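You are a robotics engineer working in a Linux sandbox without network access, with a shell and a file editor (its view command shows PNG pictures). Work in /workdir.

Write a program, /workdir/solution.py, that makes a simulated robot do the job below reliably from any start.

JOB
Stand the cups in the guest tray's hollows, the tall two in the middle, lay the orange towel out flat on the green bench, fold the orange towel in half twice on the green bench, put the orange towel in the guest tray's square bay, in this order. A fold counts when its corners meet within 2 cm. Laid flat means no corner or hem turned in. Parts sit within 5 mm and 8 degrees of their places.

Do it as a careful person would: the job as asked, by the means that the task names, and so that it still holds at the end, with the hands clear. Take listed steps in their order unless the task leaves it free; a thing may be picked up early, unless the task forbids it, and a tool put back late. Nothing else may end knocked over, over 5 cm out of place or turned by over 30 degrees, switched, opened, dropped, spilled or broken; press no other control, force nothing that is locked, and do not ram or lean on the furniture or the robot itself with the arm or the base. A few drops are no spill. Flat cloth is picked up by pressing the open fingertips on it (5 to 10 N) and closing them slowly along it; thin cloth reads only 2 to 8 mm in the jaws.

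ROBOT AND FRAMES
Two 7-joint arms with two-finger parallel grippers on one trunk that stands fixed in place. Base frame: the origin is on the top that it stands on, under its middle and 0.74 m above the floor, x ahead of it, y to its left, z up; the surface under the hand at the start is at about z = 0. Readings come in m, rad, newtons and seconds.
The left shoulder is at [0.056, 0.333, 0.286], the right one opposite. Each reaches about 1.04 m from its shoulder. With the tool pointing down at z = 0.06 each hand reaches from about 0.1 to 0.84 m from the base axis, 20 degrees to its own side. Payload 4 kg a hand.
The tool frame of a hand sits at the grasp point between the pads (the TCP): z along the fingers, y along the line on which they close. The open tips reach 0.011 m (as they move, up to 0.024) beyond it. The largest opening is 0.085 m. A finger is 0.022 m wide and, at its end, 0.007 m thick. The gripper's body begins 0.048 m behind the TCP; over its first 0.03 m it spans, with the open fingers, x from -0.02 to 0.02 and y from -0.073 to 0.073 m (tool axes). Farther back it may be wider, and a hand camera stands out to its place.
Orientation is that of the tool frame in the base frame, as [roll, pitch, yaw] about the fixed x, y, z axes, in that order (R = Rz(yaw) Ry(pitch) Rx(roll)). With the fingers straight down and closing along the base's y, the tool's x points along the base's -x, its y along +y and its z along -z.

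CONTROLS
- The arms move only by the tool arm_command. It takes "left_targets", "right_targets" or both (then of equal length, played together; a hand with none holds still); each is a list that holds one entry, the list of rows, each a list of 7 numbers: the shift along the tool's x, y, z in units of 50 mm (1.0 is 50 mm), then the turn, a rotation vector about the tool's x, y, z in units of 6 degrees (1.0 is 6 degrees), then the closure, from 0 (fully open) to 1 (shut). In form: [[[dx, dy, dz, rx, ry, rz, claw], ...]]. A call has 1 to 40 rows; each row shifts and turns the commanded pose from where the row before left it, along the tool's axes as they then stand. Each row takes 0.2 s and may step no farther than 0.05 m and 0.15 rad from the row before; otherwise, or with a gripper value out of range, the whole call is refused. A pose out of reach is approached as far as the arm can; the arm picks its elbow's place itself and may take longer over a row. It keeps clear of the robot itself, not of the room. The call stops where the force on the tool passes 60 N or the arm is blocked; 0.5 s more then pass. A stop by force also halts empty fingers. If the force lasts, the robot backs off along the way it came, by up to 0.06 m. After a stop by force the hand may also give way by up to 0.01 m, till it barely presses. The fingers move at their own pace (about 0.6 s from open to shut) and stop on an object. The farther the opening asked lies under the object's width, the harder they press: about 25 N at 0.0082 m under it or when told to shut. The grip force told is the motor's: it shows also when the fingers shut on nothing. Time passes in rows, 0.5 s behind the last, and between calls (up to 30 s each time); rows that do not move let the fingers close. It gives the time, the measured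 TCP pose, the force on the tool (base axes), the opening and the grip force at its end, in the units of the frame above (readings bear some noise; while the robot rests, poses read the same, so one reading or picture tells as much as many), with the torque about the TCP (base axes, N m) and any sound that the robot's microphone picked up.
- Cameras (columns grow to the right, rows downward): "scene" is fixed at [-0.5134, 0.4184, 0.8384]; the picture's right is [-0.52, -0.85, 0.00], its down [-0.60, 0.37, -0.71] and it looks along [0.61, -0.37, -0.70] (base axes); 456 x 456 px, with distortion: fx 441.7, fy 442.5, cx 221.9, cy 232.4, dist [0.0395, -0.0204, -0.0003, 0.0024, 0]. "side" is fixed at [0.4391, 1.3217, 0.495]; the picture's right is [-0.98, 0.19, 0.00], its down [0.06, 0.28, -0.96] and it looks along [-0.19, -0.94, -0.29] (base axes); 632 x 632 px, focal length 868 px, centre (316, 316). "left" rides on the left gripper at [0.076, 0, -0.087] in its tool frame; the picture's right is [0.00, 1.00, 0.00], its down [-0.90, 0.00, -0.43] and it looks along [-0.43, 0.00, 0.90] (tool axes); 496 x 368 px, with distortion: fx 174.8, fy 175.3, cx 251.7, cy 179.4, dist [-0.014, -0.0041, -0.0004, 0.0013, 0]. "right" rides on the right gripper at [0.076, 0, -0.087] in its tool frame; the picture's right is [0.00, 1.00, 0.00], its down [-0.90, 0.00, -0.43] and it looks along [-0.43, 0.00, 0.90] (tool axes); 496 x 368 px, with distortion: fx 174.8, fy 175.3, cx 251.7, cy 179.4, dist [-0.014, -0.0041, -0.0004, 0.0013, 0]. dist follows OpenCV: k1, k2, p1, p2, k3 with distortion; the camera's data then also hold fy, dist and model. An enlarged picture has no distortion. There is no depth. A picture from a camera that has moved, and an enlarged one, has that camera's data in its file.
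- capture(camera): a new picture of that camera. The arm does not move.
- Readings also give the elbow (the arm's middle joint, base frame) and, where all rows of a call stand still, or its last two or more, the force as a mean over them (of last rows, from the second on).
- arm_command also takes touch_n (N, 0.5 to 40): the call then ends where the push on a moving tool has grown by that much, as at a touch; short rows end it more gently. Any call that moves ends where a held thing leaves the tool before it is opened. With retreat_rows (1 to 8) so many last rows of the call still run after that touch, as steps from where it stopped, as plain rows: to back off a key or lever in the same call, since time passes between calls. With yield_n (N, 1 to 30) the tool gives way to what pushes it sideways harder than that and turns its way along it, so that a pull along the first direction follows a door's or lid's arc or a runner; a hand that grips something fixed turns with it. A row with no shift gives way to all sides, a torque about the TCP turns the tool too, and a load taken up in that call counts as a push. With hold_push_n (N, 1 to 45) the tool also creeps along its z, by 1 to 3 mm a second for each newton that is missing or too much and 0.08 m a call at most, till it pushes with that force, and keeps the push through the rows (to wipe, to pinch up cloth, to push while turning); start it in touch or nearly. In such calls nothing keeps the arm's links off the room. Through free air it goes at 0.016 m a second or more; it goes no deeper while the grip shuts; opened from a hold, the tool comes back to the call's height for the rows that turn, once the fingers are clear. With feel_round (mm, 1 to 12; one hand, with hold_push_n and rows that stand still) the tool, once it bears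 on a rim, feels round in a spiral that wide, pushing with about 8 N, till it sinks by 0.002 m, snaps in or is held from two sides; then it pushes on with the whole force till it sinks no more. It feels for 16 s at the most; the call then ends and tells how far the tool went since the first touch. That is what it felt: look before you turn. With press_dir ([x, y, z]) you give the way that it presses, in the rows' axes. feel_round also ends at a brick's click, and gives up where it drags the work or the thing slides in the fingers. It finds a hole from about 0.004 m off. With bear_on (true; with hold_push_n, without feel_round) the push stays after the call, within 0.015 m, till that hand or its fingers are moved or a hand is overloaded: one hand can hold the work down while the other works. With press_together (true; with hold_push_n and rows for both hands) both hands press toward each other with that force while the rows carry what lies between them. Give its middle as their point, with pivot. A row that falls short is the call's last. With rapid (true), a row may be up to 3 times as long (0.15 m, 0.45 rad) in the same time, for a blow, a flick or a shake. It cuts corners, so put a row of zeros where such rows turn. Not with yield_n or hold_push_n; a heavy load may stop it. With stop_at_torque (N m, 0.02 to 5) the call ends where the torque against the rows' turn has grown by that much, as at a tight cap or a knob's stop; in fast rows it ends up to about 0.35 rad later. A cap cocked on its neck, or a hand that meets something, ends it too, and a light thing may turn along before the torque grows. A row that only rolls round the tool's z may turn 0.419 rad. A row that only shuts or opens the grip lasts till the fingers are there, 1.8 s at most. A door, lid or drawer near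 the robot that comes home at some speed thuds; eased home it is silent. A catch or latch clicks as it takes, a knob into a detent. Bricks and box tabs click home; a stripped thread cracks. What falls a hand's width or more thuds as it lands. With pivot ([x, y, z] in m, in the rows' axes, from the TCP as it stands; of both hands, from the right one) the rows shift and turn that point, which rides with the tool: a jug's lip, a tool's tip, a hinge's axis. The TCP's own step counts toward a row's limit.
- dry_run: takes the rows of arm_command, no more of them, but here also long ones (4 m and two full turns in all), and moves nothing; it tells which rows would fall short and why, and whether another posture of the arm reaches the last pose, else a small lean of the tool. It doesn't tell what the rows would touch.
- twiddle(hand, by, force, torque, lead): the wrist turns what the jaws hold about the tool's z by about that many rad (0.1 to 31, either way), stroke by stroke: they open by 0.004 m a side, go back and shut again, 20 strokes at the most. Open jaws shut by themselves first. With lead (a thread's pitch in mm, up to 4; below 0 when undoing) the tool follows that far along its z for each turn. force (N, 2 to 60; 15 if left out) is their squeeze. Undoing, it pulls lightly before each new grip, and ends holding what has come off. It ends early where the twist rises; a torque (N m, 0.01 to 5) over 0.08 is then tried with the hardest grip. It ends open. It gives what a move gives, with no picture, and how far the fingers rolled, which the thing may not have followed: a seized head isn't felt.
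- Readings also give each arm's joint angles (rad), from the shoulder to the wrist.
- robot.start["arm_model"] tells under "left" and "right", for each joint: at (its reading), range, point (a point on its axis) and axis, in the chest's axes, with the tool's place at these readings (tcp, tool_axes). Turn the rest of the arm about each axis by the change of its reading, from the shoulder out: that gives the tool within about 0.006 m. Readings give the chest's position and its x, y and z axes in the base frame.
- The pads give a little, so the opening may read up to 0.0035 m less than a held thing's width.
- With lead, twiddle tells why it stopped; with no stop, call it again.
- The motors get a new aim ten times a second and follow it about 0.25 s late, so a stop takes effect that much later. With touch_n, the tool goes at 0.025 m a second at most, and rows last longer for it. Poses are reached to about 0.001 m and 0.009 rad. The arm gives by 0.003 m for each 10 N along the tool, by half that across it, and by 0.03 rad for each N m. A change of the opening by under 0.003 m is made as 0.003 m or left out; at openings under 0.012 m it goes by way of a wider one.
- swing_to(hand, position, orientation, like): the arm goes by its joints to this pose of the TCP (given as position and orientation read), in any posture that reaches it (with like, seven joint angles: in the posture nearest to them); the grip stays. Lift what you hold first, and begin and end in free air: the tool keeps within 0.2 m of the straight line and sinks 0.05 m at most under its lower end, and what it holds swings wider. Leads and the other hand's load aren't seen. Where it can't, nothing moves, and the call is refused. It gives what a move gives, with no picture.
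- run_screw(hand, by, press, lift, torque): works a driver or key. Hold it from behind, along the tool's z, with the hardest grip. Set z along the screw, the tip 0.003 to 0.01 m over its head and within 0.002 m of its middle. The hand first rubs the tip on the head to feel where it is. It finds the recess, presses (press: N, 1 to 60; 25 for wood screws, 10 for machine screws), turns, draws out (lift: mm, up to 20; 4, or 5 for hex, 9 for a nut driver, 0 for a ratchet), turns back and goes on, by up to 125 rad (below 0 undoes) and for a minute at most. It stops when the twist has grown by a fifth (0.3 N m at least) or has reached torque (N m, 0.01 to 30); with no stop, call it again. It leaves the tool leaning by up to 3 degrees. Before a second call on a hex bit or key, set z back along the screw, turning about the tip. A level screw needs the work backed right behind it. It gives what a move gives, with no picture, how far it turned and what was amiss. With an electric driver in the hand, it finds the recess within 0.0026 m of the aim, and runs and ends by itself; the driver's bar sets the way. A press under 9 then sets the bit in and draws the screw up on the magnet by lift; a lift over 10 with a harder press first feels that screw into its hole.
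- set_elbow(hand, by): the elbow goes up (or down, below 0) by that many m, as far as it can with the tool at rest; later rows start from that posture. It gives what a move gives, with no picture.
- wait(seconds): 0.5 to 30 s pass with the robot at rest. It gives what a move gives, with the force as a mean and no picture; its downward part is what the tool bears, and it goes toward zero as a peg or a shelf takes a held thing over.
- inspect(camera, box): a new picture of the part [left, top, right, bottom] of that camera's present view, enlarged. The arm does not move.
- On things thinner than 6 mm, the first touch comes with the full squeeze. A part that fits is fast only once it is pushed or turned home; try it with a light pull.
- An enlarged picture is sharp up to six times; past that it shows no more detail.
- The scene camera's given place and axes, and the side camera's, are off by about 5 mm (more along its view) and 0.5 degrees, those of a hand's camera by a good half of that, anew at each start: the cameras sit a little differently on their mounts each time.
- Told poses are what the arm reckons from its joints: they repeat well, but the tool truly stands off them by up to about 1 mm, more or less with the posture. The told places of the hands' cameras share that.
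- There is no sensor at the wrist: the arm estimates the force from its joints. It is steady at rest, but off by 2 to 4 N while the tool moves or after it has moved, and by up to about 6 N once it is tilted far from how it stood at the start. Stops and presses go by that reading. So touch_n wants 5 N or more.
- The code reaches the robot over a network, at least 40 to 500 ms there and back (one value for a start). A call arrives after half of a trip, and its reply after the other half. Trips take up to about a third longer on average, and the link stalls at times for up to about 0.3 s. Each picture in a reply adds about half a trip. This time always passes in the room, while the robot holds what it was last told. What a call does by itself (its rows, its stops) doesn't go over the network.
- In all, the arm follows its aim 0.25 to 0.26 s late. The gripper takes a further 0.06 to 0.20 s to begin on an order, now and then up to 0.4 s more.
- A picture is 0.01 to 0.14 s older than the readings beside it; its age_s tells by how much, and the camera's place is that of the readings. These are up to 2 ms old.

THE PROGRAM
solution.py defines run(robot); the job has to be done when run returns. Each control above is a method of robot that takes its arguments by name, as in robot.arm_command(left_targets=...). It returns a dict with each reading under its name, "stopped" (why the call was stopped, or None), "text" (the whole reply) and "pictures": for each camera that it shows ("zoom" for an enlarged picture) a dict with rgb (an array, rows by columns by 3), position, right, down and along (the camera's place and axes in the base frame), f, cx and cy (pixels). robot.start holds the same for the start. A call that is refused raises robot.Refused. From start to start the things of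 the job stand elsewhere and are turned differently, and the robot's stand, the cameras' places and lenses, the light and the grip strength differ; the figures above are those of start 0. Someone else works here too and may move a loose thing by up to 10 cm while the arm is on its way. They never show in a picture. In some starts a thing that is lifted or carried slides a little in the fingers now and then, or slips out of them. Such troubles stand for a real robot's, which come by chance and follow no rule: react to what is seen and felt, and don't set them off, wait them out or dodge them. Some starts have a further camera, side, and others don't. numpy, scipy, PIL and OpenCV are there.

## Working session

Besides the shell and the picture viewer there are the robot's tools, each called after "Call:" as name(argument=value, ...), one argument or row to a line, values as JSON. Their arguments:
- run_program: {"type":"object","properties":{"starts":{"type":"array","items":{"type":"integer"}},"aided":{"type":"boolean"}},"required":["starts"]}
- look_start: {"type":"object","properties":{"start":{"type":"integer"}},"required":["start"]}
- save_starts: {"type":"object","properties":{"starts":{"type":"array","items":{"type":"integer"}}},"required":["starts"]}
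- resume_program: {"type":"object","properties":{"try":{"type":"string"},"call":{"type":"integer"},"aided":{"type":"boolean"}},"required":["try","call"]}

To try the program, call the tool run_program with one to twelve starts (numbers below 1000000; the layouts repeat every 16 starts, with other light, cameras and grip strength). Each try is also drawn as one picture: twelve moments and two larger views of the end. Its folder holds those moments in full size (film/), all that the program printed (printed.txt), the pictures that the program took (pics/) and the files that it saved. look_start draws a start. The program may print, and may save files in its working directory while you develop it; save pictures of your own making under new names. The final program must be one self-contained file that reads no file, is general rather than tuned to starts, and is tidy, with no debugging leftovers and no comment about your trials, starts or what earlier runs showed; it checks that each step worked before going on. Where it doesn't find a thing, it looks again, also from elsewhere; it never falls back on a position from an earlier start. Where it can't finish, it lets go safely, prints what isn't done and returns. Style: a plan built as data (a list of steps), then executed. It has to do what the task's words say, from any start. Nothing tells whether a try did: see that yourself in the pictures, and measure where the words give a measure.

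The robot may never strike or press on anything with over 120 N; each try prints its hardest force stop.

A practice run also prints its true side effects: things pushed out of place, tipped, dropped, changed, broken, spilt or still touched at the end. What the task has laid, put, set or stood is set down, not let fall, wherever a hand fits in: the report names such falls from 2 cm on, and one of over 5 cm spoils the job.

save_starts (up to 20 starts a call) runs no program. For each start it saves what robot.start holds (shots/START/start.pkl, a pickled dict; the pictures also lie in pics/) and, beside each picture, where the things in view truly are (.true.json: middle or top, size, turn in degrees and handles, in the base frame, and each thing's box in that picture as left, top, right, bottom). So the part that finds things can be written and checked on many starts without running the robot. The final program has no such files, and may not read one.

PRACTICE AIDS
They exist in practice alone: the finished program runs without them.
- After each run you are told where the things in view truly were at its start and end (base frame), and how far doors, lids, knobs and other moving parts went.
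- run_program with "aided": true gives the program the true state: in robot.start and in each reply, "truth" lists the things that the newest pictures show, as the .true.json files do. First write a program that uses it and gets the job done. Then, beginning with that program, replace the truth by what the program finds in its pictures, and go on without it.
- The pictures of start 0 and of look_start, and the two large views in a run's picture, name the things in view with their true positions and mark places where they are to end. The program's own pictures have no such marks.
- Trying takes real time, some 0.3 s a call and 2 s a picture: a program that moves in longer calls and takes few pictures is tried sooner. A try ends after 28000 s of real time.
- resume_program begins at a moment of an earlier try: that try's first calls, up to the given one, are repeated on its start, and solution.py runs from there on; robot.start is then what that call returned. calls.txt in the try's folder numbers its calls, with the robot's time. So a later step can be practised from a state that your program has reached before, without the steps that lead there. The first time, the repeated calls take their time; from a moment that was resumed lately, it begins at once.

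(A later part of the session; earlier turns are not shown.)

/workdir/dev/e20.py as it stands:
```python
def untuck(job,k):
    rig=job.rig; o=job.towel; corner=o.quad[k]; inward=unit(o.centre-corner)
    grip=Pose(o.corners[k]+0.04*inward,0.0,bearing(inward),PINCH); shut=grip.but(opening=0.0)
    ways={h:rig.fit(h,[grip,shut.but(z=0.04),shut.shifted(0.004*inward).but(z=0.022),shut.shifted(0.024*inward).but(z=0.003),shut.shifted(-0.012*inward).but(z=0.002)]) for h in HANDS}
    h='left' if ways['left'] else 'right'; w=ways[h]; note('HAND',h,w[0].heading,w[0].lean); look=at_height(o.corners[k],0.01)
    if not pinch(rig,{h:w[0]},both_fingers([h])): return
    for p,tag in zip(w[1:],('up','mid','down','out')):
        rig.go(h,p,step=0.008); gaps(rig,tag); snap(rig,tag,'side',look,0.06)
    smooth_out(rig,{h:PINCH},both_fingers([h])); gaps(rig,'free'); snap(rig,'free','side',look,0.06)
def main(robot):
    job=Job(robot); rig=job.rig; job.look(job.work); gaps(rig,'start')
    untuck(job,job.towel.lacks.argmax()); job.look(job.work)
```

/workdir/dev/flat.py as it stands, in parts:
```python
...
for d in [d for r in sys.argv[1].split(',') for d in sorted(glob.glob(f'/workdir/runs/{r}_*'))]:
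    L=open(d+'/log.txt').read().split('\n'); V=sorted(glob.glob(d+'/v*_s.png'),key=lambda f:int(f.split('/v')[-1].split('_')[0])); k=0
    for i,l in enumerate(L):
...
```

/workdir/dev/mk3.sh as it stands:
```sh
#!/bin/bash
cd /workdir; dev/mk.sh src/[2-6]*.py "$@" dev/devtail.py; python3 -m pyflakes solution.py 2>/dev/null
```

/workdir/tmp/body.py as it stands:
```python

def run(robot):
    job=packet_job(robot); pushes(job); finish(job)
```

```bash
cd /workdir && grep -E "^(TIPS|VAR|DONE|RESTART|TROUBLE|HANGOUT|BAY|AREA)" runs/056*/log.txt | sed 's#runs/056_start##; s#/log.txt##' | grep -v "DONE " | cut -c1-200 | grep -E "^(7[0-5])"
```

```text
70:AREA 0.0168 [0.1832, 0.0636, 0.1232, 0.1602] [0.01, 0.0138, 0.0272, 0.0349] 0.24
70:AREA 0.0587 [0.2168, 0.2599, 0.2047, 0.27] [0.005, 0.0183, 0.0363, 0.003] 0.77
70:AREA 0.0754 [0.2717, 0.2709, 0.2698, 0.271] [0.0031, 0.0018, -0.0003, 0.0032] 0.99
70:TIPS fold1 4 est 0 [[1, 0, 6]] true 6/5 [[4, 5, 1], [2, 0, 4]]
70:TIPS fold1 4 est 7 [[0, 3, 1], [4, 1, 6]] true 6/4 [[0, 4, 1], [4, 2, 5]]
70:TIPS fold2 4 est 14 [[0, -1, 3], [7, 2, 15]] true 15/8 [[1, 2, 1], [0, -1, 2], [1, 1, 5], [6, 2, 15]]
70:BAY [-3, -1] [-1, 1] 0
70:TIPS bay 4 est 30 [[1, 5, 4], [12, 7, 7], [29, 2, 13]] true 31/28 [[1, 7, 1], [1, 5, 3], [12, 7, 7], [29, 2, 13]]
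70:VAR brush 0.013 0.03 0.03
70:BAY [-5, -10] [-2, -8] -3
70:TIPS bay 4 est 24 [[1, 2, 4], [9, 5, 8], [23, 2, 14]] true 25/21 [[1, 5, 1], [1, 3, 3], [9, 5, 6], [22, 3, 14]]
70:VAR brush 0.013 0.03 0.03
70:BAY [-7, -22] [-4, -19] -6
70:TIPS bay 4 est 23 [[1, 3, 3], [10, 6, 7], [21, 2, 15]] true 24/20 [[2, 5, 1], [1, 2, 3], [10, 5, 6], [21, 2, 14]]
70:VAR brush 0.013 0.03 0.03
70:BAY [-10, -33] [-7, -30] -11
70:TIPS bay 4 est 13 [[11, 6, 9], [22, 3, 15]] true 23/18 [[4, 5, 1], [4, 2, 3], [11, 6, 8], [22, 4, 14]]
70:VAR slide
70:BAY [-1, -1] [2, 2] 1
70:TIPS bay 4 est 23 [[1, 2, 4], [10, 5, 7], [21, 2, 15]] true 23/20 [[2, 5, 1], [1, 2, 3], [9, 5, 6], [21, 2, 14]]
70:VAR brush 0.013 0.03 0.03
70:BAY [-4, -16] [-1, -13] -5
70:TIPS bay 4 est 21 [[1, 2, 4], [9, 5, 8], [19, 2, 15]] true 22/19 [[2, 4, 1], [1, 1, 3], [10, 5, 6], [20, 3, 14]]
70:RESTART square the towel up in the bay
70:HANGOUT
70:AREA 0.0226 [0.2297, 0.1273, 0.0535, 0.2109] [0.0648, 0.0004, 0.0076, 0.0326] 0.32
70:AREA 0.0356 [0.2639, 0.1236, 0.25, 0.117] [-0.0004, 0.0064, 0.0523, 0.0183] 0.47
70:AREA 0.0716 [0.2488, 0.2682, 0.2598, 0.2598] [0.0304, -0.0022, 0.0095, 0.0092] 0.93
70:AREA 0.0737 [0.2608, 0.2564, 0.2639, 0.2637] [0.0303, 0.0026, 0.0154, 0.0044] 0.96
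70:AREA 0.0714 [0.2636, 0.2373, 0.2602, 0.2643] [0.0307, 0.0034, 0.017, 0.0001] 0.93
70:AREA 0.0622 [0.2773, 0.2285, 0.2672, 0.212] [0.0039, -0.006, 0.0042, 0.004] 0.82
70:AREA 0.0669 [0.2389, 0.271, 0.2318, 0.2714] [0.0036, 0.0013, 0.0062, 0.007] 0.87
70:AREA 0.0674 [0.2387, 0.2703, 0.2356, 0.2723] [0.0047, 0.0027, 0.005, 0.0051] 0.89
70:HANGOUT
70:AREA 0.0298 [0.0986, 0.2626, 0.1908, 0.1637] [0.1049, 0.0206, 0.0657, 0.0389] 0.41
70:AREA 0.0433 [0.2528, 0.0038, 0.356, 0.2419] [0.0237, 0.0185, 0.7025, 0.1077] 0.57
70:AREA 0.0672 [0.2628, 0.241, 0.2262, 0.2558] [0.0257, 0.0044, 0.0223, 0.0291] 0.87
70:AREA 0.0674 [0.2595, 0.2497, 0.223, 0.2581] [0.0238, 0.006, 0.0158, 0.0274] 0.88
70:AREA 0.0704 [0.2649, 0.2614, 0.2372, 0.2525] [0.0256, 0.0116, 0.0172, 0.0214] 0.92
70:AREA 0.072 [0.2641, 0.269, 0.2404, 0.2567] [0.0255, 0.0035, 0.0054, 0.0213] 0.94
70:AREA 0.0731 [0.2637, 0.2655, 0.2607, 0.259] [0.031, 0.0016, 0.0077, 0.0061] 0.95
70:AREA 0.0732 [0.2611, 0.2644, 0.2586, 0.2613] [0.0307, 0.0009, 0.0108, 0.0061] 0.95
71:AREA 0.0186 [0.051, 0.1642, 0.155, 0.19] [0.0161, 0.0366, 0.0335, 0.0078] 0.25
71:AREA 0.0562 [0.2234, 0.2494, 0.1902, 0.2676] [0.0057, 0.0001, 0.0257, 0.0087] 0.73
71:AREA 0.0751 [0.2669, 0.269, 0.2716, 0.2685] [0.0064, 0.0002, 0.0072, 0.0051] 0.98
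71:TIPS fold1 4 est 0 [[1, 4, 4]] true 7/7 [[6, 9, 2], [1, 4, 3]]
71:TIPS fold1 4 est 8 [[9, 2, 1], [2, 6, 2]] true 7/7 [[3, 6, 1], [9, 2, 1]]
71:TIPS fold2 4 est 16 [[0, 0, 2], [-1, 2, 13], [5, 5, 14], [-3, -2, 18]] true 13/8 [[-1, 0, 1], [4, 6, 1], [-1, 3, 10], [4, 6, 12]]
71:BAY [8, -5] [8, -6] 11
71:TIPS bay 4 est 21 [[19, 4, 10], [2, 8, 11], [-1, 2, 17]] true 18/17 [[3, 4, 1], [5, 10, 1], [2, 8, 9], [19, 5, 9]]
71:VAR comb
71:BAY [5, -4] [6, -5] 11
71:TIPS bay 4 est 19 [[2, 5, 5], [3, 9, 10], [18, 4, 11], [0, 3, 17]] true 17/16 [[3, 6, 1], [5, 10, 1], [2, 9, 9], [18, 5, 9]]
71:VAR comb
71:BAY [2, -1] [3, -2] 11
71:TIPS bay 4 est 19 [[3, 4, 3], [3, 8, 11], [18, 3, 11], [0, 3, 16]] true 17/16 [[3, 5, 1], [5, 10, 1], [2, 8, 9], [18, 4, 9]]
71:VAR comb
71:BAY [1, 0] [2, -1] 10
71:TIPS bay 4 est 17 [[3, 4, 2], [2, 8, 11], [17, 3, 12]] true 17/16 [[2, 4, 1], [4, 10, 1], [2, 8, 9], [17, 4, 9]]
71:VAR slide
71:BAY [-1, 1] [0, 0] 1
71:TIPS bay 4 est 17 [[2, 3, 2], [1, 7, 11], [16, 2, 12]] true 17/16 [[2, 3, 1], [4, 9, 1], [1, 7, 9], [16, 3, 10]]
72:AREA 0.0186 [0.014, 0.1462, 0.2133, 0.206] [0.0383, 0.0361, 0.007, 0.0035] 0.25
72:AREA 0.0612 [0.2686, 0.2169, 0.2518, 0.2182] [0.0014, 0.0048, 0.0055, 0.0266] 0.8
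72:AREA 0.0752 [0.2697, 0.2697, 0.2686, 0.2685] [-0.0003, 0.0016, 0.0118, 0.0043] 0.99
72:TIPS fold1 4 est 0 [[0, 2, 8]] true 7/5 [[2, 7, 1], [-1, 3, 6]]
72:TIPS fold1 4 est 0 [[1, 10, 1]] true 6/6 [[1, 9, 1], [7, 9, 3]]
72:TIPS fold2 4 est 15 [[9, 0, 4], [3, 9, 15]] true 17/12 [[11, 5, 1], [8, 0, 2], [3, 9, 3], [2, 10, 14]]
72:BAY [4, 7] [5, 4] 5
72:TIPS bay 4 est 13 [[-2, 3, 4], [7, 5, 13]] true 14/9 [[1, 8, 1], [-3, 3, 2], [4, 6, 6], [6, 6, 13]]
72:VAR slide
72:BAY [1, 1] [1, -2] 0
72:TIPS bay 4 est 13 [[-1, 3, 4], [7, 4, 14]] true 14/8 [[1, 7, 1], [-2, 3, 2], [5, 5, 5], [6, 5, 13]]
73:AREA 0.0161 [0.0591, 0.1099, 0.1639, 0.181] [0.037, 0.0214, 0.0384, 0.0438] 0.23
73:AREA 0.0582 [0.2676, 0.215, 0.252, 0.1977] [-0.0016, 0.0044, 0.0025, 0.0607] 0.75
73:AREA 0.0756 [0.2676, 0.2696, 0.2708, 0.2709] [0.0019, 0.0064, 0.0049, 0.0048] 0.99
73:TIPS fold1 4 est 0 [[2, 4, 5]] true 4/2 [[4, 4, 1], [2, 3, 4]]
73:TIPS fold1 4 est 0 [[0, 4, 2]] true 5/5 [[0, 4, 1], [5, 3, 3]]
73:TIPS fold2 4 est 12 [[4, 0, 3], [-2, 4, 5], [1, 4, 14]] true 13/7 [[5, 1, 1], [3, -1, 2], [-2, 3, 5], [0, 3, 13]]
73:BAY [5, 7] [6, 6] 6
73:TIPS bay 4 est 17 [[0, 9, 10], [16, 3, 13]] true 20/18 [[1, 10, 1], [3, 8, 3], [0, 9, 8], [17, 4, 10]]
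73:VAR slide
73:BAY [0, 1] [1, 1] 1
73:TIPS bay 4 est 17 [[1, 9, 9], [17, 3, 11]] true 19/17 [[1, 9, 1], [3, 7, 3], [1, 9, 8], [17, 3, 10]]
74:AREA 0.0174 [0.014, 0.1346, 0.155, 0.1823] [0.0407, 0.0466, 0.0392, 0.0654] 0.24
74:AREA 0.0565 [0.2697, 0.2138, 0.2461, 0.1958] [0.0104, 0.0071, 0.0157, 0.0146] 0.74
74:AREA 0.0746 [0.2707, 0.2708, 0.2669, 0.2716] [0.0, 0.0041, 0.0048, 0.0035] 0.98
74:TIPS fold1 4 est 0 [[2, 5, 8]] true 7/4 [[7, 7, 1], [3, 5, 6]]
74:TIPS fold1 4 est 0 [[-1, 4, 3]] true 8/8 [[0, 5, 1], [7, 2, 2]]
74:TIPS fold2 4 est 7 [[-1, 0, 10], [4, 3, 14]] true 11/8 [[8, 2, 1], [4, 0, 2], [0, 2, 6], [5, 4, 11]]
74:BAY [-4, 5] [-3, 3] -3
74:TIPS bay 4 est 17 [[1, 8, 8], [16, 2, 13]] true 18/17 [[6, 8, 1], [5, 6, 3], [1, 8, 7], [17, 2, 12]]
74:VAR slide
74:BAY [0, 0] [1, -2] 1
74:TIPS bay 4 est 18 [[1, 8, 8], [17, 2, 13]] true 17/17 [[6, 8, 1], [5, 5, 3], [1, 8, 7], [17, 3, 12]]
75:AREA 0.0181 [0.0515, 0.1369, 0.1633, 0.1897] [0.018, 0.0344, 0.0149, 0.0298] 0.25
75:AREA 0.0566 [0.2715, 0.2167, 0.2478, 0.1994] [0.0076, 0.0038, 0.0185, 0.0142] 0.73
75:AREA 0.075 [0.2695, 0.2699, 0.2662, 0.2703] [0.0008, 0.0088, 0.0066, 0.0053] 0.98
75:TIPS fold1 4 est 0 [[1, 2, 3]] true 4/4 [[3, 6, 1], [0, 3, 2]]
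75:TIPS fold1 4 est 9 [[1, 9, 1], [7, 2, 2]] true 8/8 [[7, 3, 1], [2, 9, 1]]
75:TIPS fold2 4 est 16 [[1, 0, 3], [-3, 4, 9], [6, 10, 15]] true 16/11 [[3, 5, 1], [1, 1, 2], [-3, 5, 8], [6, 12, 14]]
75:BAY [1, 3] [0, 4] 4
75:TIPS bay 4 est 26 [[3, 8, 2], [10, 9, 9], [27, 5, 11]] true 26/25 [[3, 10, 1], [2, 8, 2], [9, 10, 8], [27, 6, 10]]
75:VAR brush 0.01 0.03 0.03
75:BAY [-5, -19] [-5, -19] -7
75:TIPS bay 4 est 26 [[2, 7, 2], [9, 8, 9], [26, 4, 11]] true 25/25 [[3, 10, 1], [1, 8, 2], [9, 9, 8], [25, 6, 9]]
75:VAR brush 0.01 0.03 0.03
75:BAY [-11, -37] [-11, -37] -13
75:TIPS bay 4 est 10 [[26, 6, 4], [23, 5, 13]] true 22/13 [[9, 9, 1], [10, 7, 5], [21, 6, 14], [10, 11, 23]]
75:VAR slide
75:BAY [-1, 0] [-1, 0] -1
75:TIPS bay 4 est 25 [[3, 7, 3], [26, 4, 11], [10, 9, 11]] true 25/24 [[2, 10, 1], [2, 7, 3], [9, 9, 10], [25, 5, 10]]
75:VAR brush 0.01 0.03 0.03
75:BAY [-7, -20] [-7, -20] -11
75:TIPS bay 4 est 24 [[2, 6, 3], [25, 4, 11], [9, 8, 11]] true 25/23 [[1, 9, 1], [1, 7, 3], [8, 9, 10], [24, 5, 10]]
75:VAR brush 0.01 0.03 0.03
75:BAY [-11, -34] [-11, -34] -16
75:TIPS bay 4 est 9 [[27, 5, 5], [24, 4, 13]] true 20/14 [[10, 8, 1], [11, 5, 4], [23, 5, 13], [10, 10, 21]]
75:RESTART square the towel up in the bay
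75:HANGOUT
75:AREA 0.0279 [0.1043, 0.2502, 0.082, 0.2412] [0.0953, 0.0183, 0.0337, 0.0185] 0.38
75:AREA 0.0258 [0.2958, 0.0841, 0.1925, 0.1069] [0.0332, 0.0384, 0.0313, 0.1526] 0.36
75:AREA 0.0305 [0.3685, 0.2403, 0.1037, 0.1035] [0.0261, -0.0201, 0.0207, 0.0704] 0.43
75:AREA 0.0312 [0.362, 0.1712, 0.1792, 0.0955] [0.0197, -0.0174, 0.1886, 0.0565] 0.44
75:AREA 0.0587 [0.2647, 0.2659, 0.2797, 0.1596] [0.0072, 0.0015, 0.0191, 0.0118] 0.77
75:AREA 0.0702 [0.2708, 0.2612, 0.2516, 0.2515] [0.0026, 0.012, 0.0042, 0.0215] 0.92
75:AREA 0.0715 [0.2675, 0.2528, 0.255, 0.2699] [0.0093, 0.0032, 0.0085, 0.0033] 0.93
75:AREA 0.0725 [0.2622, 0.2626, 0.2659, 0.2677] [0.0008, 0.0055, 0.006, 0.0061] 0.94
75:TIPS fold1 4 est 11 [[0, 10, 2], [7, 2, 5]] true 11/11 [[0, 12, 1], [6, 4, 4]]
75:TIPS fold1 4 est 0 [[0, 7, 8]] true 8/5 [[4, 11, 1], [0, 8, 7]]
75:TIPS fold2 4 est 47 [[11, -2, 4], [21, 10, 11], [25, 40, 19], [1, 40, 21]] true 28/16 [[4, 7, 1], [10, -1, 3], [17, 14, 20], [6, 11, 28]]
75:VAR comb
75:TIPS fold2 4 est 36 [[10, 32, 0], [13, 23, 3], [29, 3, 8]] true 37/36 [[8, 33, 1], [13, 24, 2], [23, 2, 15], [5, 33, 26]]
```

```bash
cd /workdir && for s in 64 66 67 70 72 75 68; do echo == $s; awk '/DONE bring the second/{f=1} /^VAR (brush|slide)|HANGOUT/{if(f) exit} f' runs/056_start$s/log.txt | grep -E "^(GAPS|HELD|TOUCH|SIZE|TROUBLE|RESTART)" | cut -c1-170; grep -E "^GAPS 2" runs/056_start$s/log.txt | head -1; done; cat dev/trk.py; cat dev/v.sh; cat dev/xlib.py
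```

```text
== 64
TOUCH 0.0023 0.048 0.0526 [0.0, 1.8, 4.5]
HELD [0.0029]
GAPS pinched along [-214, -219, -223, -224] across [-487, -483, -488, -484] 0.24 0.027 z [14, 1, 2, 11]
GAPS 2 along [-214, -226, -229, -230] across [-487, -480, -485, -481] 0.26 0.025 z [12, 1, 2, 13]
SIZE [138, 140, 138, 135] [2, 6, 1, 5]
TOUCH 0.0021 0.048 0.0506 [0.7, 1.5, 5.1]
HELD [0.0036]
GAPS pinched along [-216, -227, -231, -231] across [-482, -475, -479, -475] 0.22 0.028 z [11, 1, 2, 13]
GAPS bay along [182, 162, 170, 169] across [-514, -507, -513, -508] 0.25 0.029 z [18, 7, 10, 18]
SIZE [137, 147, 141, 134] [3, 12, 3, 6]
GAPS 2 along [-214, -212, -215, -217] across [-486, -486, -491, -487] 0.27 0.019 z [13, 1, 2, 8]
== 66
TOUCH 0.003 0.048 0.0486 [-0.5, -0.1, 5.0]
HELD [0.0032]
GAPS pinched along [-213, -215, -224, -224] across [-483, -478, -482, -483] 0.23 0.031 z [15, 1, 4, 5]
GAPS bay along [178, 162, 162, 166] across [-522, -519, -524, -522] 0.25 0.032 z [20, 7, 10, 11]
SIZE [135, 138, 143, 143] [3, 6, 4, 4]
GAPS 2 along [-212, -209, -218, -219] across [-486, -483, -488, -489] 0.26 0.032 z [15, 1, 4, 6]
== 67
TOUCH 0.0029 0.048 0.0486 [-0.4, 1.1, 5.0]
HELD [0.0029]
GAPS pinched along [-211, -211, -215, -217] across [-484, -489, -494, -486] 0.23 0.024 z [14, 1, 1, 8]
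GAPS 2 along [-209, -214, -218, -221] across [-485, -487, -492, -484] 0.27 0.023 z [12, 1, 2, 8]
SIZE [134, 139, 145, 135] [3, 7, 4, 6]
TOUCH 0.0027 0.048 0.0476 [-0.1, -0.7, 5.2]
HELD [0.0033]
GAPS pinched along [-213, -221, -225, -227] across [-488, -487, -492, -484] 0.23 0.032 z [12, 1, 2, 8]
GAPS bay along [190, 179, 177, 174] across [-524, -523, -528, -521] 0.26 0.031 z [17, 7, 7, 14]
SIZE [137, 140, 146, 135] [4, 7, 3, 2]
GAPS 2 along [-212, -211, -216, -218] across [-476, -484, -489, -481] 0.27 0.03 z [14, 1, 2, 9]
== 70
TOUCH 0.0029 0.048 0.0546 [1.1, 0.9, 4.3]
HELD [0.0028]
GAPS pinched along [-216, -224, -226, -224] across [-461, -457, -461, -459] 0.23 0.038 z [16, 1, 2, 5]
GAPS 2 along [-218, -227, -229, -228] across [-459, -455, -459, -457] 0.25 0.029 z [17, 1, 2, 5]
SIZE [126, 142, 135, 133] [4, 5, 3, 2]
TOUCH 0.0029 0.048 0.0526 [0.6, -0.4, 1.6]
HELD [0.0039]
GAPS pinched along [-220, -235, -238, -237] across [-461, -453, -456, -455] 0.23 0.03 z [16, 1, 2, 6]
GAPS bay along [186, 158, 158, 169] across [-468, -463, -465, -463] 0.26 0.029 z [19, 7, 9, 13]
SIZE [134, 141, 144, 146] [1, 2, 5, 3]
GAPS 2 along [-213, -218, -220, -218] across [-462, -462, -465, -463] 0.26 0.022 z [15, 1, 2, 5]
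== 72
TOUCH 0.0027 0.048 0.0486 [0.2, -0.5, 4.5]
HELD [0.0048]
GAPS pinched along [-219, -219, -222, -221] across [-483, -484, -488, -482] 0.24 0.031 z [15, 1, 2, 7]
GAPS bay along [182, 177, 174, 180] across [-528, -526, -531, -528] 0.26 0.028 z [19, 7, 8, 12]
SIZE [137, 138, 143, 139] [1, 4, 3, 6]
GAPS 2 along [-221, -212, -215, -220] across [-479, -484, -489, -480] 0.27 0.018 z [14, 1, 2, 3]
== 75
TOUCH 0.0028 0.048 0.0526 [-0.2, 1.6, 6.3]
HELD [0.003]
GAPS pinched along [-168, -174, -176, -180] across [-470, -476, -479, -474] 0.23 0.042 z [14, 1, 2, 8]
GAPS 2 along [-168, -175, -178, -181] across [-468, -473, -477, -472] 0.25 0.042 z [13, 1, 2, 8]
SIZE [139, 139, 135, 129] [2, 4, 1, 3]
TOUCH 0.0026 0.048 0.0486 [0.8, 1.5, 5.7]
HELD [0.003]
GAPS pinched along [-169, -180, -183, -184] across [-467, -470, -473, -469] 0.23 0.041 z [12, 1, 2, 9]
GAPS 2 along [-168, -182, -186, -183] across [-467, -468, -472, -469] 0.25 0.042 z [11, 1, 2, 8]
SIZE [141, 139, 135, 131] [2, 5, 2, 3]
TOUCH 0.0029 0.048 0.0526 [-0.8, 1.3, 3.3]
HELD [0.003]
GAPS pinched along [-172, -189, -192, -190] across [-464, -462, -465, -462] 0.24 0.041 z [11, 1, 2, 8]
GAPS 2 along [-173, -191, -194, -190] across [-463, -460, -463, -461] 0.26 0.04 z [11, 1, 2, 8]
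SIZE [141, 139, 139, 132] [2, 5, 1, 2]
TOUCH 0.003 0.048 0.0546 [0.2, 1.7, 5.2]
HELD [0.0034]
GAPS pinched along [-176, -196, -199, -194] across [-467, -459, -462, -460] 0.24 0.032 z [11, 1, 2, 8]
GAPS bay along [242, 218, 217, 224] across [-522, -520, -522, -520] 0.26 0.033 z [16, 7, 8, 14]
SIZE [135, 138, 145, 147] [0, 2, 8, 2]
GAPS 2 along [-163, -166, -168, -172] across [-477, -483, -487, -483] 0.27 0.03 z [14, 1, 2, 8]
== 68
TOUCH 0.0027 0.048 0.0486 [0.2, -0.1, 4.9]
HELD [0.002]
GAPS pinched along [-212, -234, -234, -237] across [-492, -477, -481, -476] 0.26 0.026 z [12, 1, 7, 10]
GAPS 2 along [-212, -239, -239, -242] across [-493, -475, -479, -474] 0.27 0.026 z [11, 1, 6, 9]
SIZE [137, 154, 146, 132] [1, 19, 1, 1]
TOUCH 0.0028 0.048 0.0506 [-0.1, 1.1, 5.0]
HELD [0.0028]
GAPS pinched along [-211, -251, -251, -254] across [-507, -475, -479, -474] 0.27 0.024 z [10, 1, 7, 9]
GAPS 2 along [-209, -254, -254, -257] across [-510, -475, -479, -474] 0.28 0.023 z [8, 1, 7, 8]
SIZE [135, 180, 158, 133] [1, 43, 6, 1]
RESTART put the towel in the tray's bay
GAPS 2 along [-210, -211, -211, -215] across [-481, -486, -491, -486] 0.26 0.034 z [14, 1, 6, 8]
"""trk.py RUNPREFIX [starts]: corner offsets (x,y,z mm) by corner id relative to the lowest corner after fold 2"""
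import sys,re,ast,numpy as np,glob
ds=[d for r in sys.argv[1].split(',') for d in sorted(glob.glob(f'/workdir/runs/{r}*'),key=lambda d:int(d.split('start')[1])) if len(sys.argv)<3 or d.split('start')[1] in sys.argv[2:]]
for d in ds:
    o=None; print(d.split('/')[-1]); ends=None
    for l in open(d+'/log.txt'):
        m=re.match(r'GAPS (\S+) along (\[.*?\]) across (\[.*?\]) (\S+) (\S+) z (\[.*?\])',l)
        if (l.startswith(('HELD','VAR','BAY','TROUBLE','SIZE')) and (o is not None or ends is not None)) or 'Error' in l: print('   ',l.strip())
        if not m: continue
        C=np.array([-np.array(ast.literal_eval(m[3])),ast.literal_eval(m[2]),ast.literal_eval(m[6])]).T
        if m[1]=='1':
            s=np.argsort(C[:,1]); lo,hi=[p[np.argsort(C[p,2],kind='stable')] for p in (s[:2],s[2:])]; ends=(lo,hi); o=None
            print('  fold1   ',*[(C[p[1]]-C[p[0]]).tolist() for p in ends])
        if m[1]=='2' and o is None:
            if ends is None: o=np.argsort(C[:,2],kind='stable')
            else: b,t=sorted(ends,key=lambda p:C[p,2].mean()); o=[b[0],b[1],t[1],t[0]]
        if o is not None:
            D=C[:,None]-C; print(f'  {m[1]:8s}',C[o[0]].tolist(),*[(C[i]-C[o[0]]).tolist() for i in o[1:]],'top',m[5],f'gap {np.linalg.norm(D,axis=-1).max():.0f}/{np.linalg.norm(D[...,:2],axis=-1).max():.0f}')
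#!/bin/bash
# v.sh LIB "python body of run(robot)"
cd /workdir; { echo; echo "def run(robot):"; echo "$2" | sed 's/^/    /'; } > tmp/body.py; dev/mk3.sh dev/xlib.py $1 tmp/body.py >/dev/null

# ---- experiment helpers
def snap(rig,tag,look,half,cam='right'):
    position,axes=rig.measured(cam); lens=rig.lens
    pts=look+half*np.array(list(product((-1,1),(-1,1),(-0.5,0.5))))
    seen=(pts-position-axes@CAMERA_PLACE)@axes@CAMERA_AXES
    px=[lens['cx'],lens['cy']]+lens['f']*seen[:,:2]/np.maximum(seen[:,2:],0.02)
    size=np.array(lens['rgb'].shape[1::-1]); low=np.clip(px.min(0),0,size-40); high=np.clip(px.max(0),low+40,size)
    d=rig.call('inspect',camera=cam,box=[int(v) for v in (*low,*high)])['pictures']['zoom']
    COUNT[0]+=1; im=np.ascontiguousarray(np.asarray(d['rgb'])[...,::-1]); cv2.putText(im,f'{tag} w{1000*rig.width(cam):.1f}',(5,25),0,0.9,(255,0,0),2); cv2.imwrite(f'p{COUNT[0]:02d}_{tag}.png',im)
def quick_job(robot,tray=(0.42,0.23)):
    job=Job(robot); job.tray=Tray(np.array(tray),0.0)
    for t in robot.start.get('truth',[]):
        if t['name']=='guest tray': job.tray=Tray(np.array(t['centre'][:2]),0.0)
    job.rig.lens=job.rig.picture().data
    return job
```

```bash
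cd /workdir && grep -n "^def \|\"\"\"" dev/x[2-9].py dev/x1[0-2].py dev/e1[4-9].py dev/e20.py | cut -c1-170; cat dev/x11.py; for s in 49 50 51 52 53 54 55 56 57 61 62 63; do echo -n "$s: "; grep -E "^HELD" runs/053_start$s/log.txt | tail -3 | tr '\n' ' '; echo; done
```

```text
dev/x2.py:3:def _spots(self, hand):
dev/x2.py:10:def own(rig,tag):
dev/x2.py:13:def spread(job, edge, ways):
dev/x2.py:45:def run(robot):
dev/x3.py:3:def run(robot):
dev/x4.py:2:def run(robot):
dev/x5.py:1:def own(rig,tag,z=None,half=0.05,hand='left'):
dev/x5.py:3:def after_fold1(robot):
dev/x5.py:6:def light_hem(rig,grip,inward,layers,shut_to,depth,roll,snaps=()):
dev/x5.py:15:def iron(rig,point,way,opening,layers,z=None):
dev/x5.py:18:def page(job,over=None,bite=0.036,shut_to=0.006,depth=PRESS,roll=3.5,aside=0.014,short=0.01,snaps=(),zend=0.016,stroke=True):
dev/x6.py:2:def own(rig,tag,z=None,half=0.05,hand='left'):
dev/x6.py:4:def after_fold1(robot):
dev/x6.py:7:def wide_pinch(rig,h,grip,stay,layers,closing=0.0045):
dev/x6.py:11:def rolled_open(p,opening,way):
dev/x6.py:12:    """the lower finger stays"""
dev/x6.py:15:def page2(job,over=0.012,wide=0.068,roll=55,short=0.0,zend=0.015,peak=0.04,gape=0.035,back=0.05,rise=0.01,snaps=True):
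dev/x6.py:30:def carry2(job,across=0,wide=0.075,shift=(0,0),snaps=True,depth=0.0012):
dev/x6.py:41:def wide_pinches(rig,grips,layers,closing=0.0045,extra=0.0):
dev/x6.py:47:def mid2(job,wide=0.068,inset=0.02,bias=0.0,lean=0.15,low=0.016,wipe=0.05,way=LEFT,snaps=True,path=None,gape=0.03,extra=0.0):
dev/x6.py:68:def hand2(job,tail=0.034,wide=0.068,uA=0.138,zA=0.047,rA=60,rB=70,gap=0.012,dz=-0.004,short=0.002,peak=0.128,rend=10,wipe=0.03,zend=0.014,snaps=True):
dev/x6.py:86:def open_pressed(rig,h,shut,stay,wide,rows=15):
dev/x6.py:89:def carry3(job,wide=0.068,over=0.014,aside=0.0,lift=0.05,snaps=True):
dev/x6.py:102:def carry4(job,across=0,wide=0.075,snaps=True):
dev/x6.py:113:def to_fold1(robot):
dev/x7.py:2:def own(rig,tag,z=None,half=0.05,hand='left'):
dev/x7.py:4:def on_tip(tip,z,heading,roll,opening):
dev/x7.py:7:def flat_job(robot):
dev/x7.py:9:def to_flat(robot):
dev/x7.py:12:def knife(job,roll=45,gape=0.03,reach=0.08,bite=0.02,zt=0.0065,pinch_w=0.036,snaps=True,shift=(-0.04,-0.03),rend=0,zend=0.014,short=0.004,pin=False):
dev/x8.py:2:def own(rig,tag,z=None,half=0.05,hand='left'):
dev/x8.py:4:def flat_job(robot):
dev/x8.py:6:def to_fold1(robot):
dev/x8.py:11:def wide_pinches(rig,grips,layers,closing=0.0045,extra=0.0):
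dev/x8.py:17:def mid2(job,wide=0.068,inset=0.02,bias=0.0,lean=0.15,low=0.016,wipe=0.05,way=LEFT,snaps=True,gape=0.03,closing=0.0045,at=0.05):
dev/x8.py:36:def tidy(job,iron=0.015,push=0.04,floor=0.0,depth=PRESS,wide=0.085,snaps=True,clear=0.012,tag=''):
dev/x8.py:52:def by_pin(tip,z,heading,opening,roll,inward):
dev/x8.py:54:def carry5(job,bite=0.04,step=0.0025,tilt=0.0,short=0.008,snaps=True,lift=0.05):
dev/x9.py:2:def find_corner(job):
dev/x9.py:4:def cview(job,tag,z):
dev/x9.py:8:def to_fold1(robot,tries=7):
dev/x9.py:13:def rest(job):
dev/x10.py:2:def packet_job(robot,folds=2):
dev/x10.py:7:def tilted0(pose, way, tilt):
dev/x10.py:9:def carry(job,bite=0.028,over=0.04,zend=0.016,rel='open',aside=0.0,depth=0.004,tilt=0.6,early=0,step=0.015,low=0.015):
dev/x10.py:34:def finish(job):
dev/x10.py:36:def open_corner(job):
dev/x10.py:38:def comb0(job,pin,way,floor,h=0.003,depth=0.002,tag='combed'):
dev/x10.py:46:def brush(job,a,b,z,tag='brushed',opening=0.0,across=True):
dev/x10.py:50:def carry2(job,bite=0.03,aside=0.0,over=0.04,depth=0.004,low=0.012):
dev/x10.py:71:def drag(job,inside,by,floor,depth=0.001,opening=0.07,z=None,aside=0.0):
dev/x10.py:80:def drags(job):
dev/x10.py:89:def haul(job,opening=0.06,lead=0.01,aside=0.02,bay=False,over=0.032,depth=0.003,back=0.008):
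dev/x10.py:109:def hauls(job):
dev/x11.py:2:def find_corner(job):
dev/x11.py:4:def cview(job,tag):
dev/x11.py:8:def full(robot):
dev/x12.py:2:def packet_job(robot,folds=2):
dev/x12.py:7:def carry(job,bite=0.029,aside=0.025,depth=0.004,bay=True,most=0.03):
dev/x12.py:24:def brush(job,z,floor,opening=0.06,aside=0.0,outside=0.02,tag='brushed'):
dev/x12.py:30:def finish(job):
dev/x12.py:32:def brushes(job):
dev/x12.py:35:def rim_push(job,z=0.013,opening=0.07,stops=((0.146,0),(0.139,0),(0.131,0.004),(0.123,0.008))):
dev/x12.py:46:def pushes(job):
dev/e14.py:1:def main(robot):
dev/e15.py:1:def main(robot):
dev/e16.py:1:def variant(): return int(os.getcwd().split('start')[-1].split('/')[0].split('_')[0])
dev/e16.py:2:def gaps(rig,tag,way):
dev/e16.py:24:def flatten(job,N=10,corner=None):
dev/e16.py:46:def shift(job):
dev/e16.py:48:def main(robot):
dev/e16.py:64:def run(robot):
dev/e17.py:1:def main(robot):
dev/e18.py:2:def main(robot):
dev/e19.py:1:def flatten(job,N=9,corner=None):
dev/e19.py:21:def shift(job):
dev/e19.py:23:def main(robot):
dev/e20.py:1:def untuck(job,k):
dev/e20.py:10:def main(robot):

def find_corner(job):
    job.open_corner=job.towel.quad[np.argmin(np.linalg.norm(job.towel.quad-job.open_corner,axis=1))]
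def cview(job,tag):
    find_corner(job); z=job.tray.floor(job.towel.centre); Ps=corner_views(job,z); COUNT[0]+=1
    d=dict(views=[dict(P.data) for P in Ps],truth=true_towel(job.rig),quad=job.towel.quad,line=job.towel.line,corner=job.open_corner,z=z,centre=job.towel.centre,mount=job.rig.mount)
    pickle.dump(d,open(f'c{COUNT[0]:02d}_{tag}.pkl','wb')); gaps(job.rig,'viewed')
def full(robot):
    job=Job(robot); recover(job.rig)
    if not carry_out(job,PLAN[0],False): return
    if not carry_out(job,replace(PLAN[1],tries=7),False) and job.towel.area<0.07: return
    for _ in range(2):
        if job.folds==0: fold_once(job); look_at_towel(job)
    for _ in range(3):
        if job.folds==1: fold_again(job); look_at_towel(job)
    if job.folds<2: return
    cview(job,'fold2'); comb(job); gaps(job.rig,'combed'); look_at_towel(job); find_corner(job)
    haul(job,LEFT,job.towel.centre+0.07*LEFT); look_at_towel(job); find_corner(job)
    for _ in range(3):
        if not job.tray.covers(job.towel.centre,0): haul(job,max(TRAY_SIDES @ job.tray.axes, key=lambda side: side @ LEFT),job.tray.bay); look_at_towel(job); find_corner(job)
    slide_to_middle(job); look_at_towel(job); cview(job,'bay'); things(job.rig,'end')
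49: HELD [0.0031] HELD [0.0048] HELD [0.0059] 
50: HELD [0.0029] HELD [0.0113] HELD [0.0052] 
51: HELD [0.0028] HELD [0.0052] HELD [0.008] 
52: HELD [0.0032] HELD [0.0072] HELD [0.008] 
53: HELD [0.0024, 0.0063] HELD [0.0036, 0.0045] HELD [0.0084, 0.0024] 
54: 
55: HELD [0.0036] HELD [0.0096] HELD [0.0069] 
56: HELD [0.0036] HELD [0.0088] HELD [0.0053] 
57: HELD [0.0032] HELD [0.0032] HELD [0.0076] 
61: HELD [0.0024, 0.0028] HELD [0.0024, 0.0064] HELD [0.0024, 0.0] 
62: HELD [0.0045] HELD [0.0039] HELD [0.0059] 
63: HELD [0.0028] HELD [0.0072] HELD [0.0072] 
```

```bash
cd /workdir && sed -n 1,250p src/10_core.py
```

```text
"""Sets out a guest tray: cups into its hollows, the towel laid flat, folded twice and put in its bay."""
from dataclasses import dataclass, replace
from functools import cached_property, lru_cache
from itertools import permutations, product
from typing import Callable

import cv2
import numpy as np
from scipy import ndimage
from scipy.optimize import least_squares
from scipy.spatial.transform import Rotation

HANDS = ("left", "right")
SIDE = {"left": 1.0, "right": -1.0}
OTHER = {"left": "right", "right": "left"}
AHEAD, LEFT = np.eye(2)

# The robot (m, rad).
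MAX_OPENING = 0.085
UPPER_ARM, FOREARM, WRIST_TO_TCP = 0.42, 0.314, 0.31
WRIST_RANGE = (0.272, 0.715)         # distance from shoulder to wrist at which an arm moves freely
TURN_RANGE = (0.15, 6.1)             # heading from the arm's own bearing, toward its own side
LEAST_BEND = 0.15                    # of the wrist; straighter, it may flip over
ELBOW_SWING = 0.45                   # twist of the forearm from which on the elbow counts as swung out
ABOVE = 0.11                         # height of the fingertips that clears all that stands on the bench
LEAST_GAP = 0.008                    # between the two arms
FAR_LIMIT = 0.64                     # beyond this x the hands keep as little of themselves as they can
LEANS = np.radians([0, 3, -3, 6, -6, 9, -9, 12, -12, 15, -15, 18, -18])
FINGERS_DOWN = np.diag([-1.0, 1.0, -1.0])
FINGER = np.array([(0.006, 0.003, back, 0.005) for back in (0.005, 0.015, 0.025, 0.035)]  # from the tip: x, out, back, radius
                  + [(0.005, 0.013, 0.044, 0.01), (0.005, 0.025, 0.052, 0.01), (0.013, 0.01, 0.057, 0.008)])
CAMERA_PLACE = np.array([0.076, 0.0, -0.087])
CAMERA_AXES = np.array([[0.0, 1.0, 0.0], [-0.9026, 0.0, -0.4305], [-0.4305, 0.0, 0.9026]]).T


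class Trouble(Exception):
    """A move or a step that did not work out."""


def unit(v):
    return np.asarray(v, float) / np.linalg.norm(v)


def dist(a, b):
    return float(np.linalg.norm(np.asarray(a) - np.asarray(b)))


def bearing(v):
    return float(np.arctan2(v[1], v[0]))


def toward(angle):
    return np.array([np.cos(angle), np.sin(angle)])


def leftward(v):
    return np.array([-v[1], v[0]])


def wrap(angle, period=2 * np.pi):
    return (angle + period / 2) % period - period / 2


def at_height(xy, z):
    xy = np.asarray(xy, float)
    return np.concatenate([xy, np.full(xy.shape[:-1] + (1,), z)], axis=-1)


def tip_reach(opening):
    """How far the fingertips stand beyond the TCP at this opening."""
    return 0.0238 - 0.0128 * (opening / MAX_OPENING) ** 3


def elbow_offset(wrist):
    """Where the raised elbow is, for a wrist at this offset from the shoulder."""
    reach = np.linalg.norm(wrist)
    along = (UPPER_ARM ** 2 - FOREARM ** 2 + reach ** 2) / (2 * reach)
    return along * wrist / reach + np.sqrt(max(UPPER_ARM ** 2 - along ** 2, 0)) * unit([0, 0, 1] - wrist * wrist[2] / reach ** 2)


# ---------------------------------------------------------------- moving

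@dataclass(frozen=True, eq=False)
class Pose:
    """A hand with its fingers down, by the place of its fingertips. The camera looks at them toward `heading` and
    the jaws close across it; `lean` carries the wrist toward the heading and `roll` to the right of it."""
    xy: np.ndarray
    z: float
    heading: float = 0.0
    opening: float = MAX_OPENING
    lean: float = 0.0
    roll: float = 0.0

    @cached_property
    def axes(self):
        heading, lean, roll = (cv2.Rodrigues(turn)[0] for turn in np.diag(np.float64([self.roll, self.lean, self.heading]))[::-1])
        return heading @ lean @ roll @ FINGERS_DOWN

    @cached_property
    def position(self):
        """Where the TCP is."""
        return at_height(self.xy, self.z) - tip_reach(self.opening) * self.axes[:, 2]

    def but(self, **changes):
        return replace(self, **changes)

    def shifted(self, by=(0.0, 0.0), up=0.0):
        return replace(self, xy=self.xy + np.asarray(by), z=self.z + up)

    def drawn_back(self, z):
        """This pose, drawn back along the fingers till their tips are at height z."""
        return self.shifted(self.axes[:2, 2] * (z - self.z) / self.axes[2, 2], z - self.z)

    def turned(self, halves):
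        """The same grip, with the hand turned by so many half turns."""
        sign = -1 if halves % 2 else 1
        return replace(self, heading=self.heading + halves * np.pi, lean=sign * self.lean, roll=sign * self.roll)

    @cached_property
    def balls(self):
        """Balls (x, y, z, radius) that fill the hand behind its fingers, the camera and the wrist."""
        knuckle = 0.026 + 0.28 * self.opening
        balls = np.array([[0, knuckle, -0.065, 0.025], [0, -knuckle, -0.065, 0.025], [*CAMERA_PLACE, 0.03],
                          [0.05, 0.02, -0.145, 0.03], [0.05, -0.02, -0.145, 0.03], [-0.038, 0, -0.115, 0.022],
                          [0, 0, -0.11, 0.045],
                          [0, 0, -0.17, 0.048], [0, 0, -0.24, 0.052], [0, 0, -WRIST_TO_TCP, 0.06]])
        balls[:, :3] = self.position + balls[:, :3] @ self.axes.T
        return balls

    @cached_property
    def finger_balls(self):
        """Balls that fill the fingers."""
        balls = np.vstack([(FINGER + [0, self.opening / 2, 0, 0]) * [i, j, -1, 1] for i, j in product((1, -1), repeat=2)])
        balls[:, :3] = at_height(self.xy, self.z) + balls[:, :3] @ self.axes.T
        return balls

    def blend(self, other, f):
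        return Pose(**{name: (1 - f) * getattr(self, name) + f * getattr(other, name) for name in self.__dataclass_fields__})


class Rig:
    """The robot's arms, and the left hand's camera."""

    def __init__(self, robot):
        self.robot = robot
        self.state = dict(robot.start)
        chest = np.array(self.state["chest position"])
        self.shoulder = {h: np.array([0.06, 0.33 * SIDE[h], 0.0]) + chest for h in HANDS}
        self.lens = robot.start["pictures"].get("left")
        self.mount = np.zeros(6)
        self.aim, self.pose = {}, {}
        for h in HANDS:
            self._take_reading(h, min(self.width(h), MAX_OPENING))

    def measured(self, hand):
        return (np.array(self.state[hand + "_position"], float),
                Rotation.from_euler("xyz", self.state[hand + "_orientation"]).as_matrix())

    def width(self, hand):
        return self.state[hand + "_width"]

    def force(self, hand):
        return np.array(self.state[hand + "_force"], float)

    def read_pose(self, hand):
        return self._pose_at(hand, self.pose[hand].opening)

    def _pose_at(self, hand, opening):
        position, axes = self.measured(hand)
        heading, lean, roll = Rotation.from_matrix(axes @ FINGERS_DOWN).as_euler("ZYX")
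        tips = position + tip_reach(opening) * axes[:, 2]
        wound = bearing(position - self.shoulder[hand]) + SIDE[hand] * (np.pi - self.state[hand + "_joint angles"][6])
        return Pose(tips[:2], tips[2], wound + wrap(heading - wound), opening, lean, roll)

    def _take_reading(self, hand, opening):
        self.aim[hand], self.pose[hand] = self.measured(hand), self._pose_at(hand, opening)

    def wrist_offset(self, hand, pose):
        return pose.position - WRIST_TO_TCP * pose.axes[:, 2] - self.shoulder[hand]

    def wrist_turn(self, hand, pose):
        return SIDE[hand] * (pose.heading - bearing(self.wrist_offset(hand, pose)))

    def wrist_bend(self, hand, pose):
        """How far the fingers point inward from the line of the forearm."""
        out = self.wrist_offset(hand, pose)
        forearm, level = out - elbow_offset(out), unit([out[0], out[1], 0])
        return np.arctan2(forearm @ level, -forearm[2]) - np.arctan2(pose.axes[:, 2] @ level, -pose.axes[2, 2])

    def reaches(self, hand, pose):
        return (WRIST_RANGE[0] - 1e-6 <= np.linalg.norm(self.wrist_offset(hand, pose)) <= WRIST_RANGE[1] + 1e-6
                and TURN_RANGE[0] <= self.wrist_turn(hand, pose) <= TURN_RANGE[1] and self.wrist_bend(hand, pose) > LEAST_BEND)

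    def leaned(self, hand, pose):
        """This pose with the least lean at which the arm reaches it, or None."""
        tries = (pose.but(lean=pose.lean + lean) for lean in LEANS)
        return next((p for p in tries if self.reaches(hand, p)), None)

    def eased(self, hand, poses):
        return [self.leaned(hand, p) or p for p in poses]

    @lru_cache(maxsize=2000)
    def arm_balls(self, hand, pose):
        """Balls that fill the hand and the forearm."""
        out = self.wrist_offset(hand, pose)
        forearm = self.shoulder[hand] + np.linspace(out, elbow_offset(out), 7)[1:]
        return np.vstack([pose.balls, at_height(forearm, 0.052)])

    def gap(self, left, right):
        """The room between the two arms in these poses."""
        a, b = self.arm_balls("left", left), self.arm_balls("right", right)
        return (np.linalg.norm(a[:, None, :3] - b[:, :3], axis=-1) - a[:, 3:] - b[:, 3]).min()

    def keep_apart(self, ways):
        """Whether the arms stay clear of each other as they come to their ways and go along them together."""
        left, right = (ways[h][0].but(z=ABOVE) for h in HANDS)
        coming = self.way_over("right", self.parked("right", right.heading), right)
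        return all(self.gap(*pair) > LEAST_GAP for pair in (*zip(ways["left"], ways["right"]), *product([left], coming)))

    def fits(self, hand, way):
        """Each way to turn these poses by half turns and lean them so that the arm reaches them all, with its cost."""
        for halves in range(-3, 4):
            poses = [p.turned(halves) for p in way]
            if all(-0.5 < self.wrist_turn(hand, p) < 7 for p in poses):
                poses = [self.leaned(hand, p) for p in poses]
                if all(poses):
                    far_side = max((p.balls[:, 0] + p.balls[:, 3]).max() for p in poses) - FAR_LIMIT
                    yield (max(abs(p.lean) for p in poses) + 20 * max(far_side, 0)
                           + 0.02 * abs(poses[0].heading - self.pose[hand].heading)), poses

    def fit(self, hand, way):
        """The easiest of these, or None."""
        return min(self.fits(hand, way), key=lambda fit: fit[0], default=(None, None))[1]

    def easiest_pair(self, choices, join=lambda ways: ways):
        """Of each hand's (cost, poses), the cheapest two that keep the arms apart, or None.
        `join` adapts the two ways to each other."""
        pairs = []
        for (cost, left), (other_cost, right) in product(choices["left"], choices["right"]):
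            gap = self.gap(left[0], right[0])
            if gap > LEAST_GAP:
                pairs.append((cost + other_cost + max(0.025 - gap, 0), {"left": left, "right": right}))
        joined = (join(ways) for _, ways in sorted(pairs, key=lambda pair: pair[0])[:200])
        return next((ways for ways in joined if self.keep_apart(ways)), None)

    def fit_all(self, ways):
        """These ways of one or both hands, fitted to the arms."""
        if len(ways) == 2:
            fitted = self.easiest_pair({h: list(self.fits(h, way)) for h, way in ways.items()})
        else:
```

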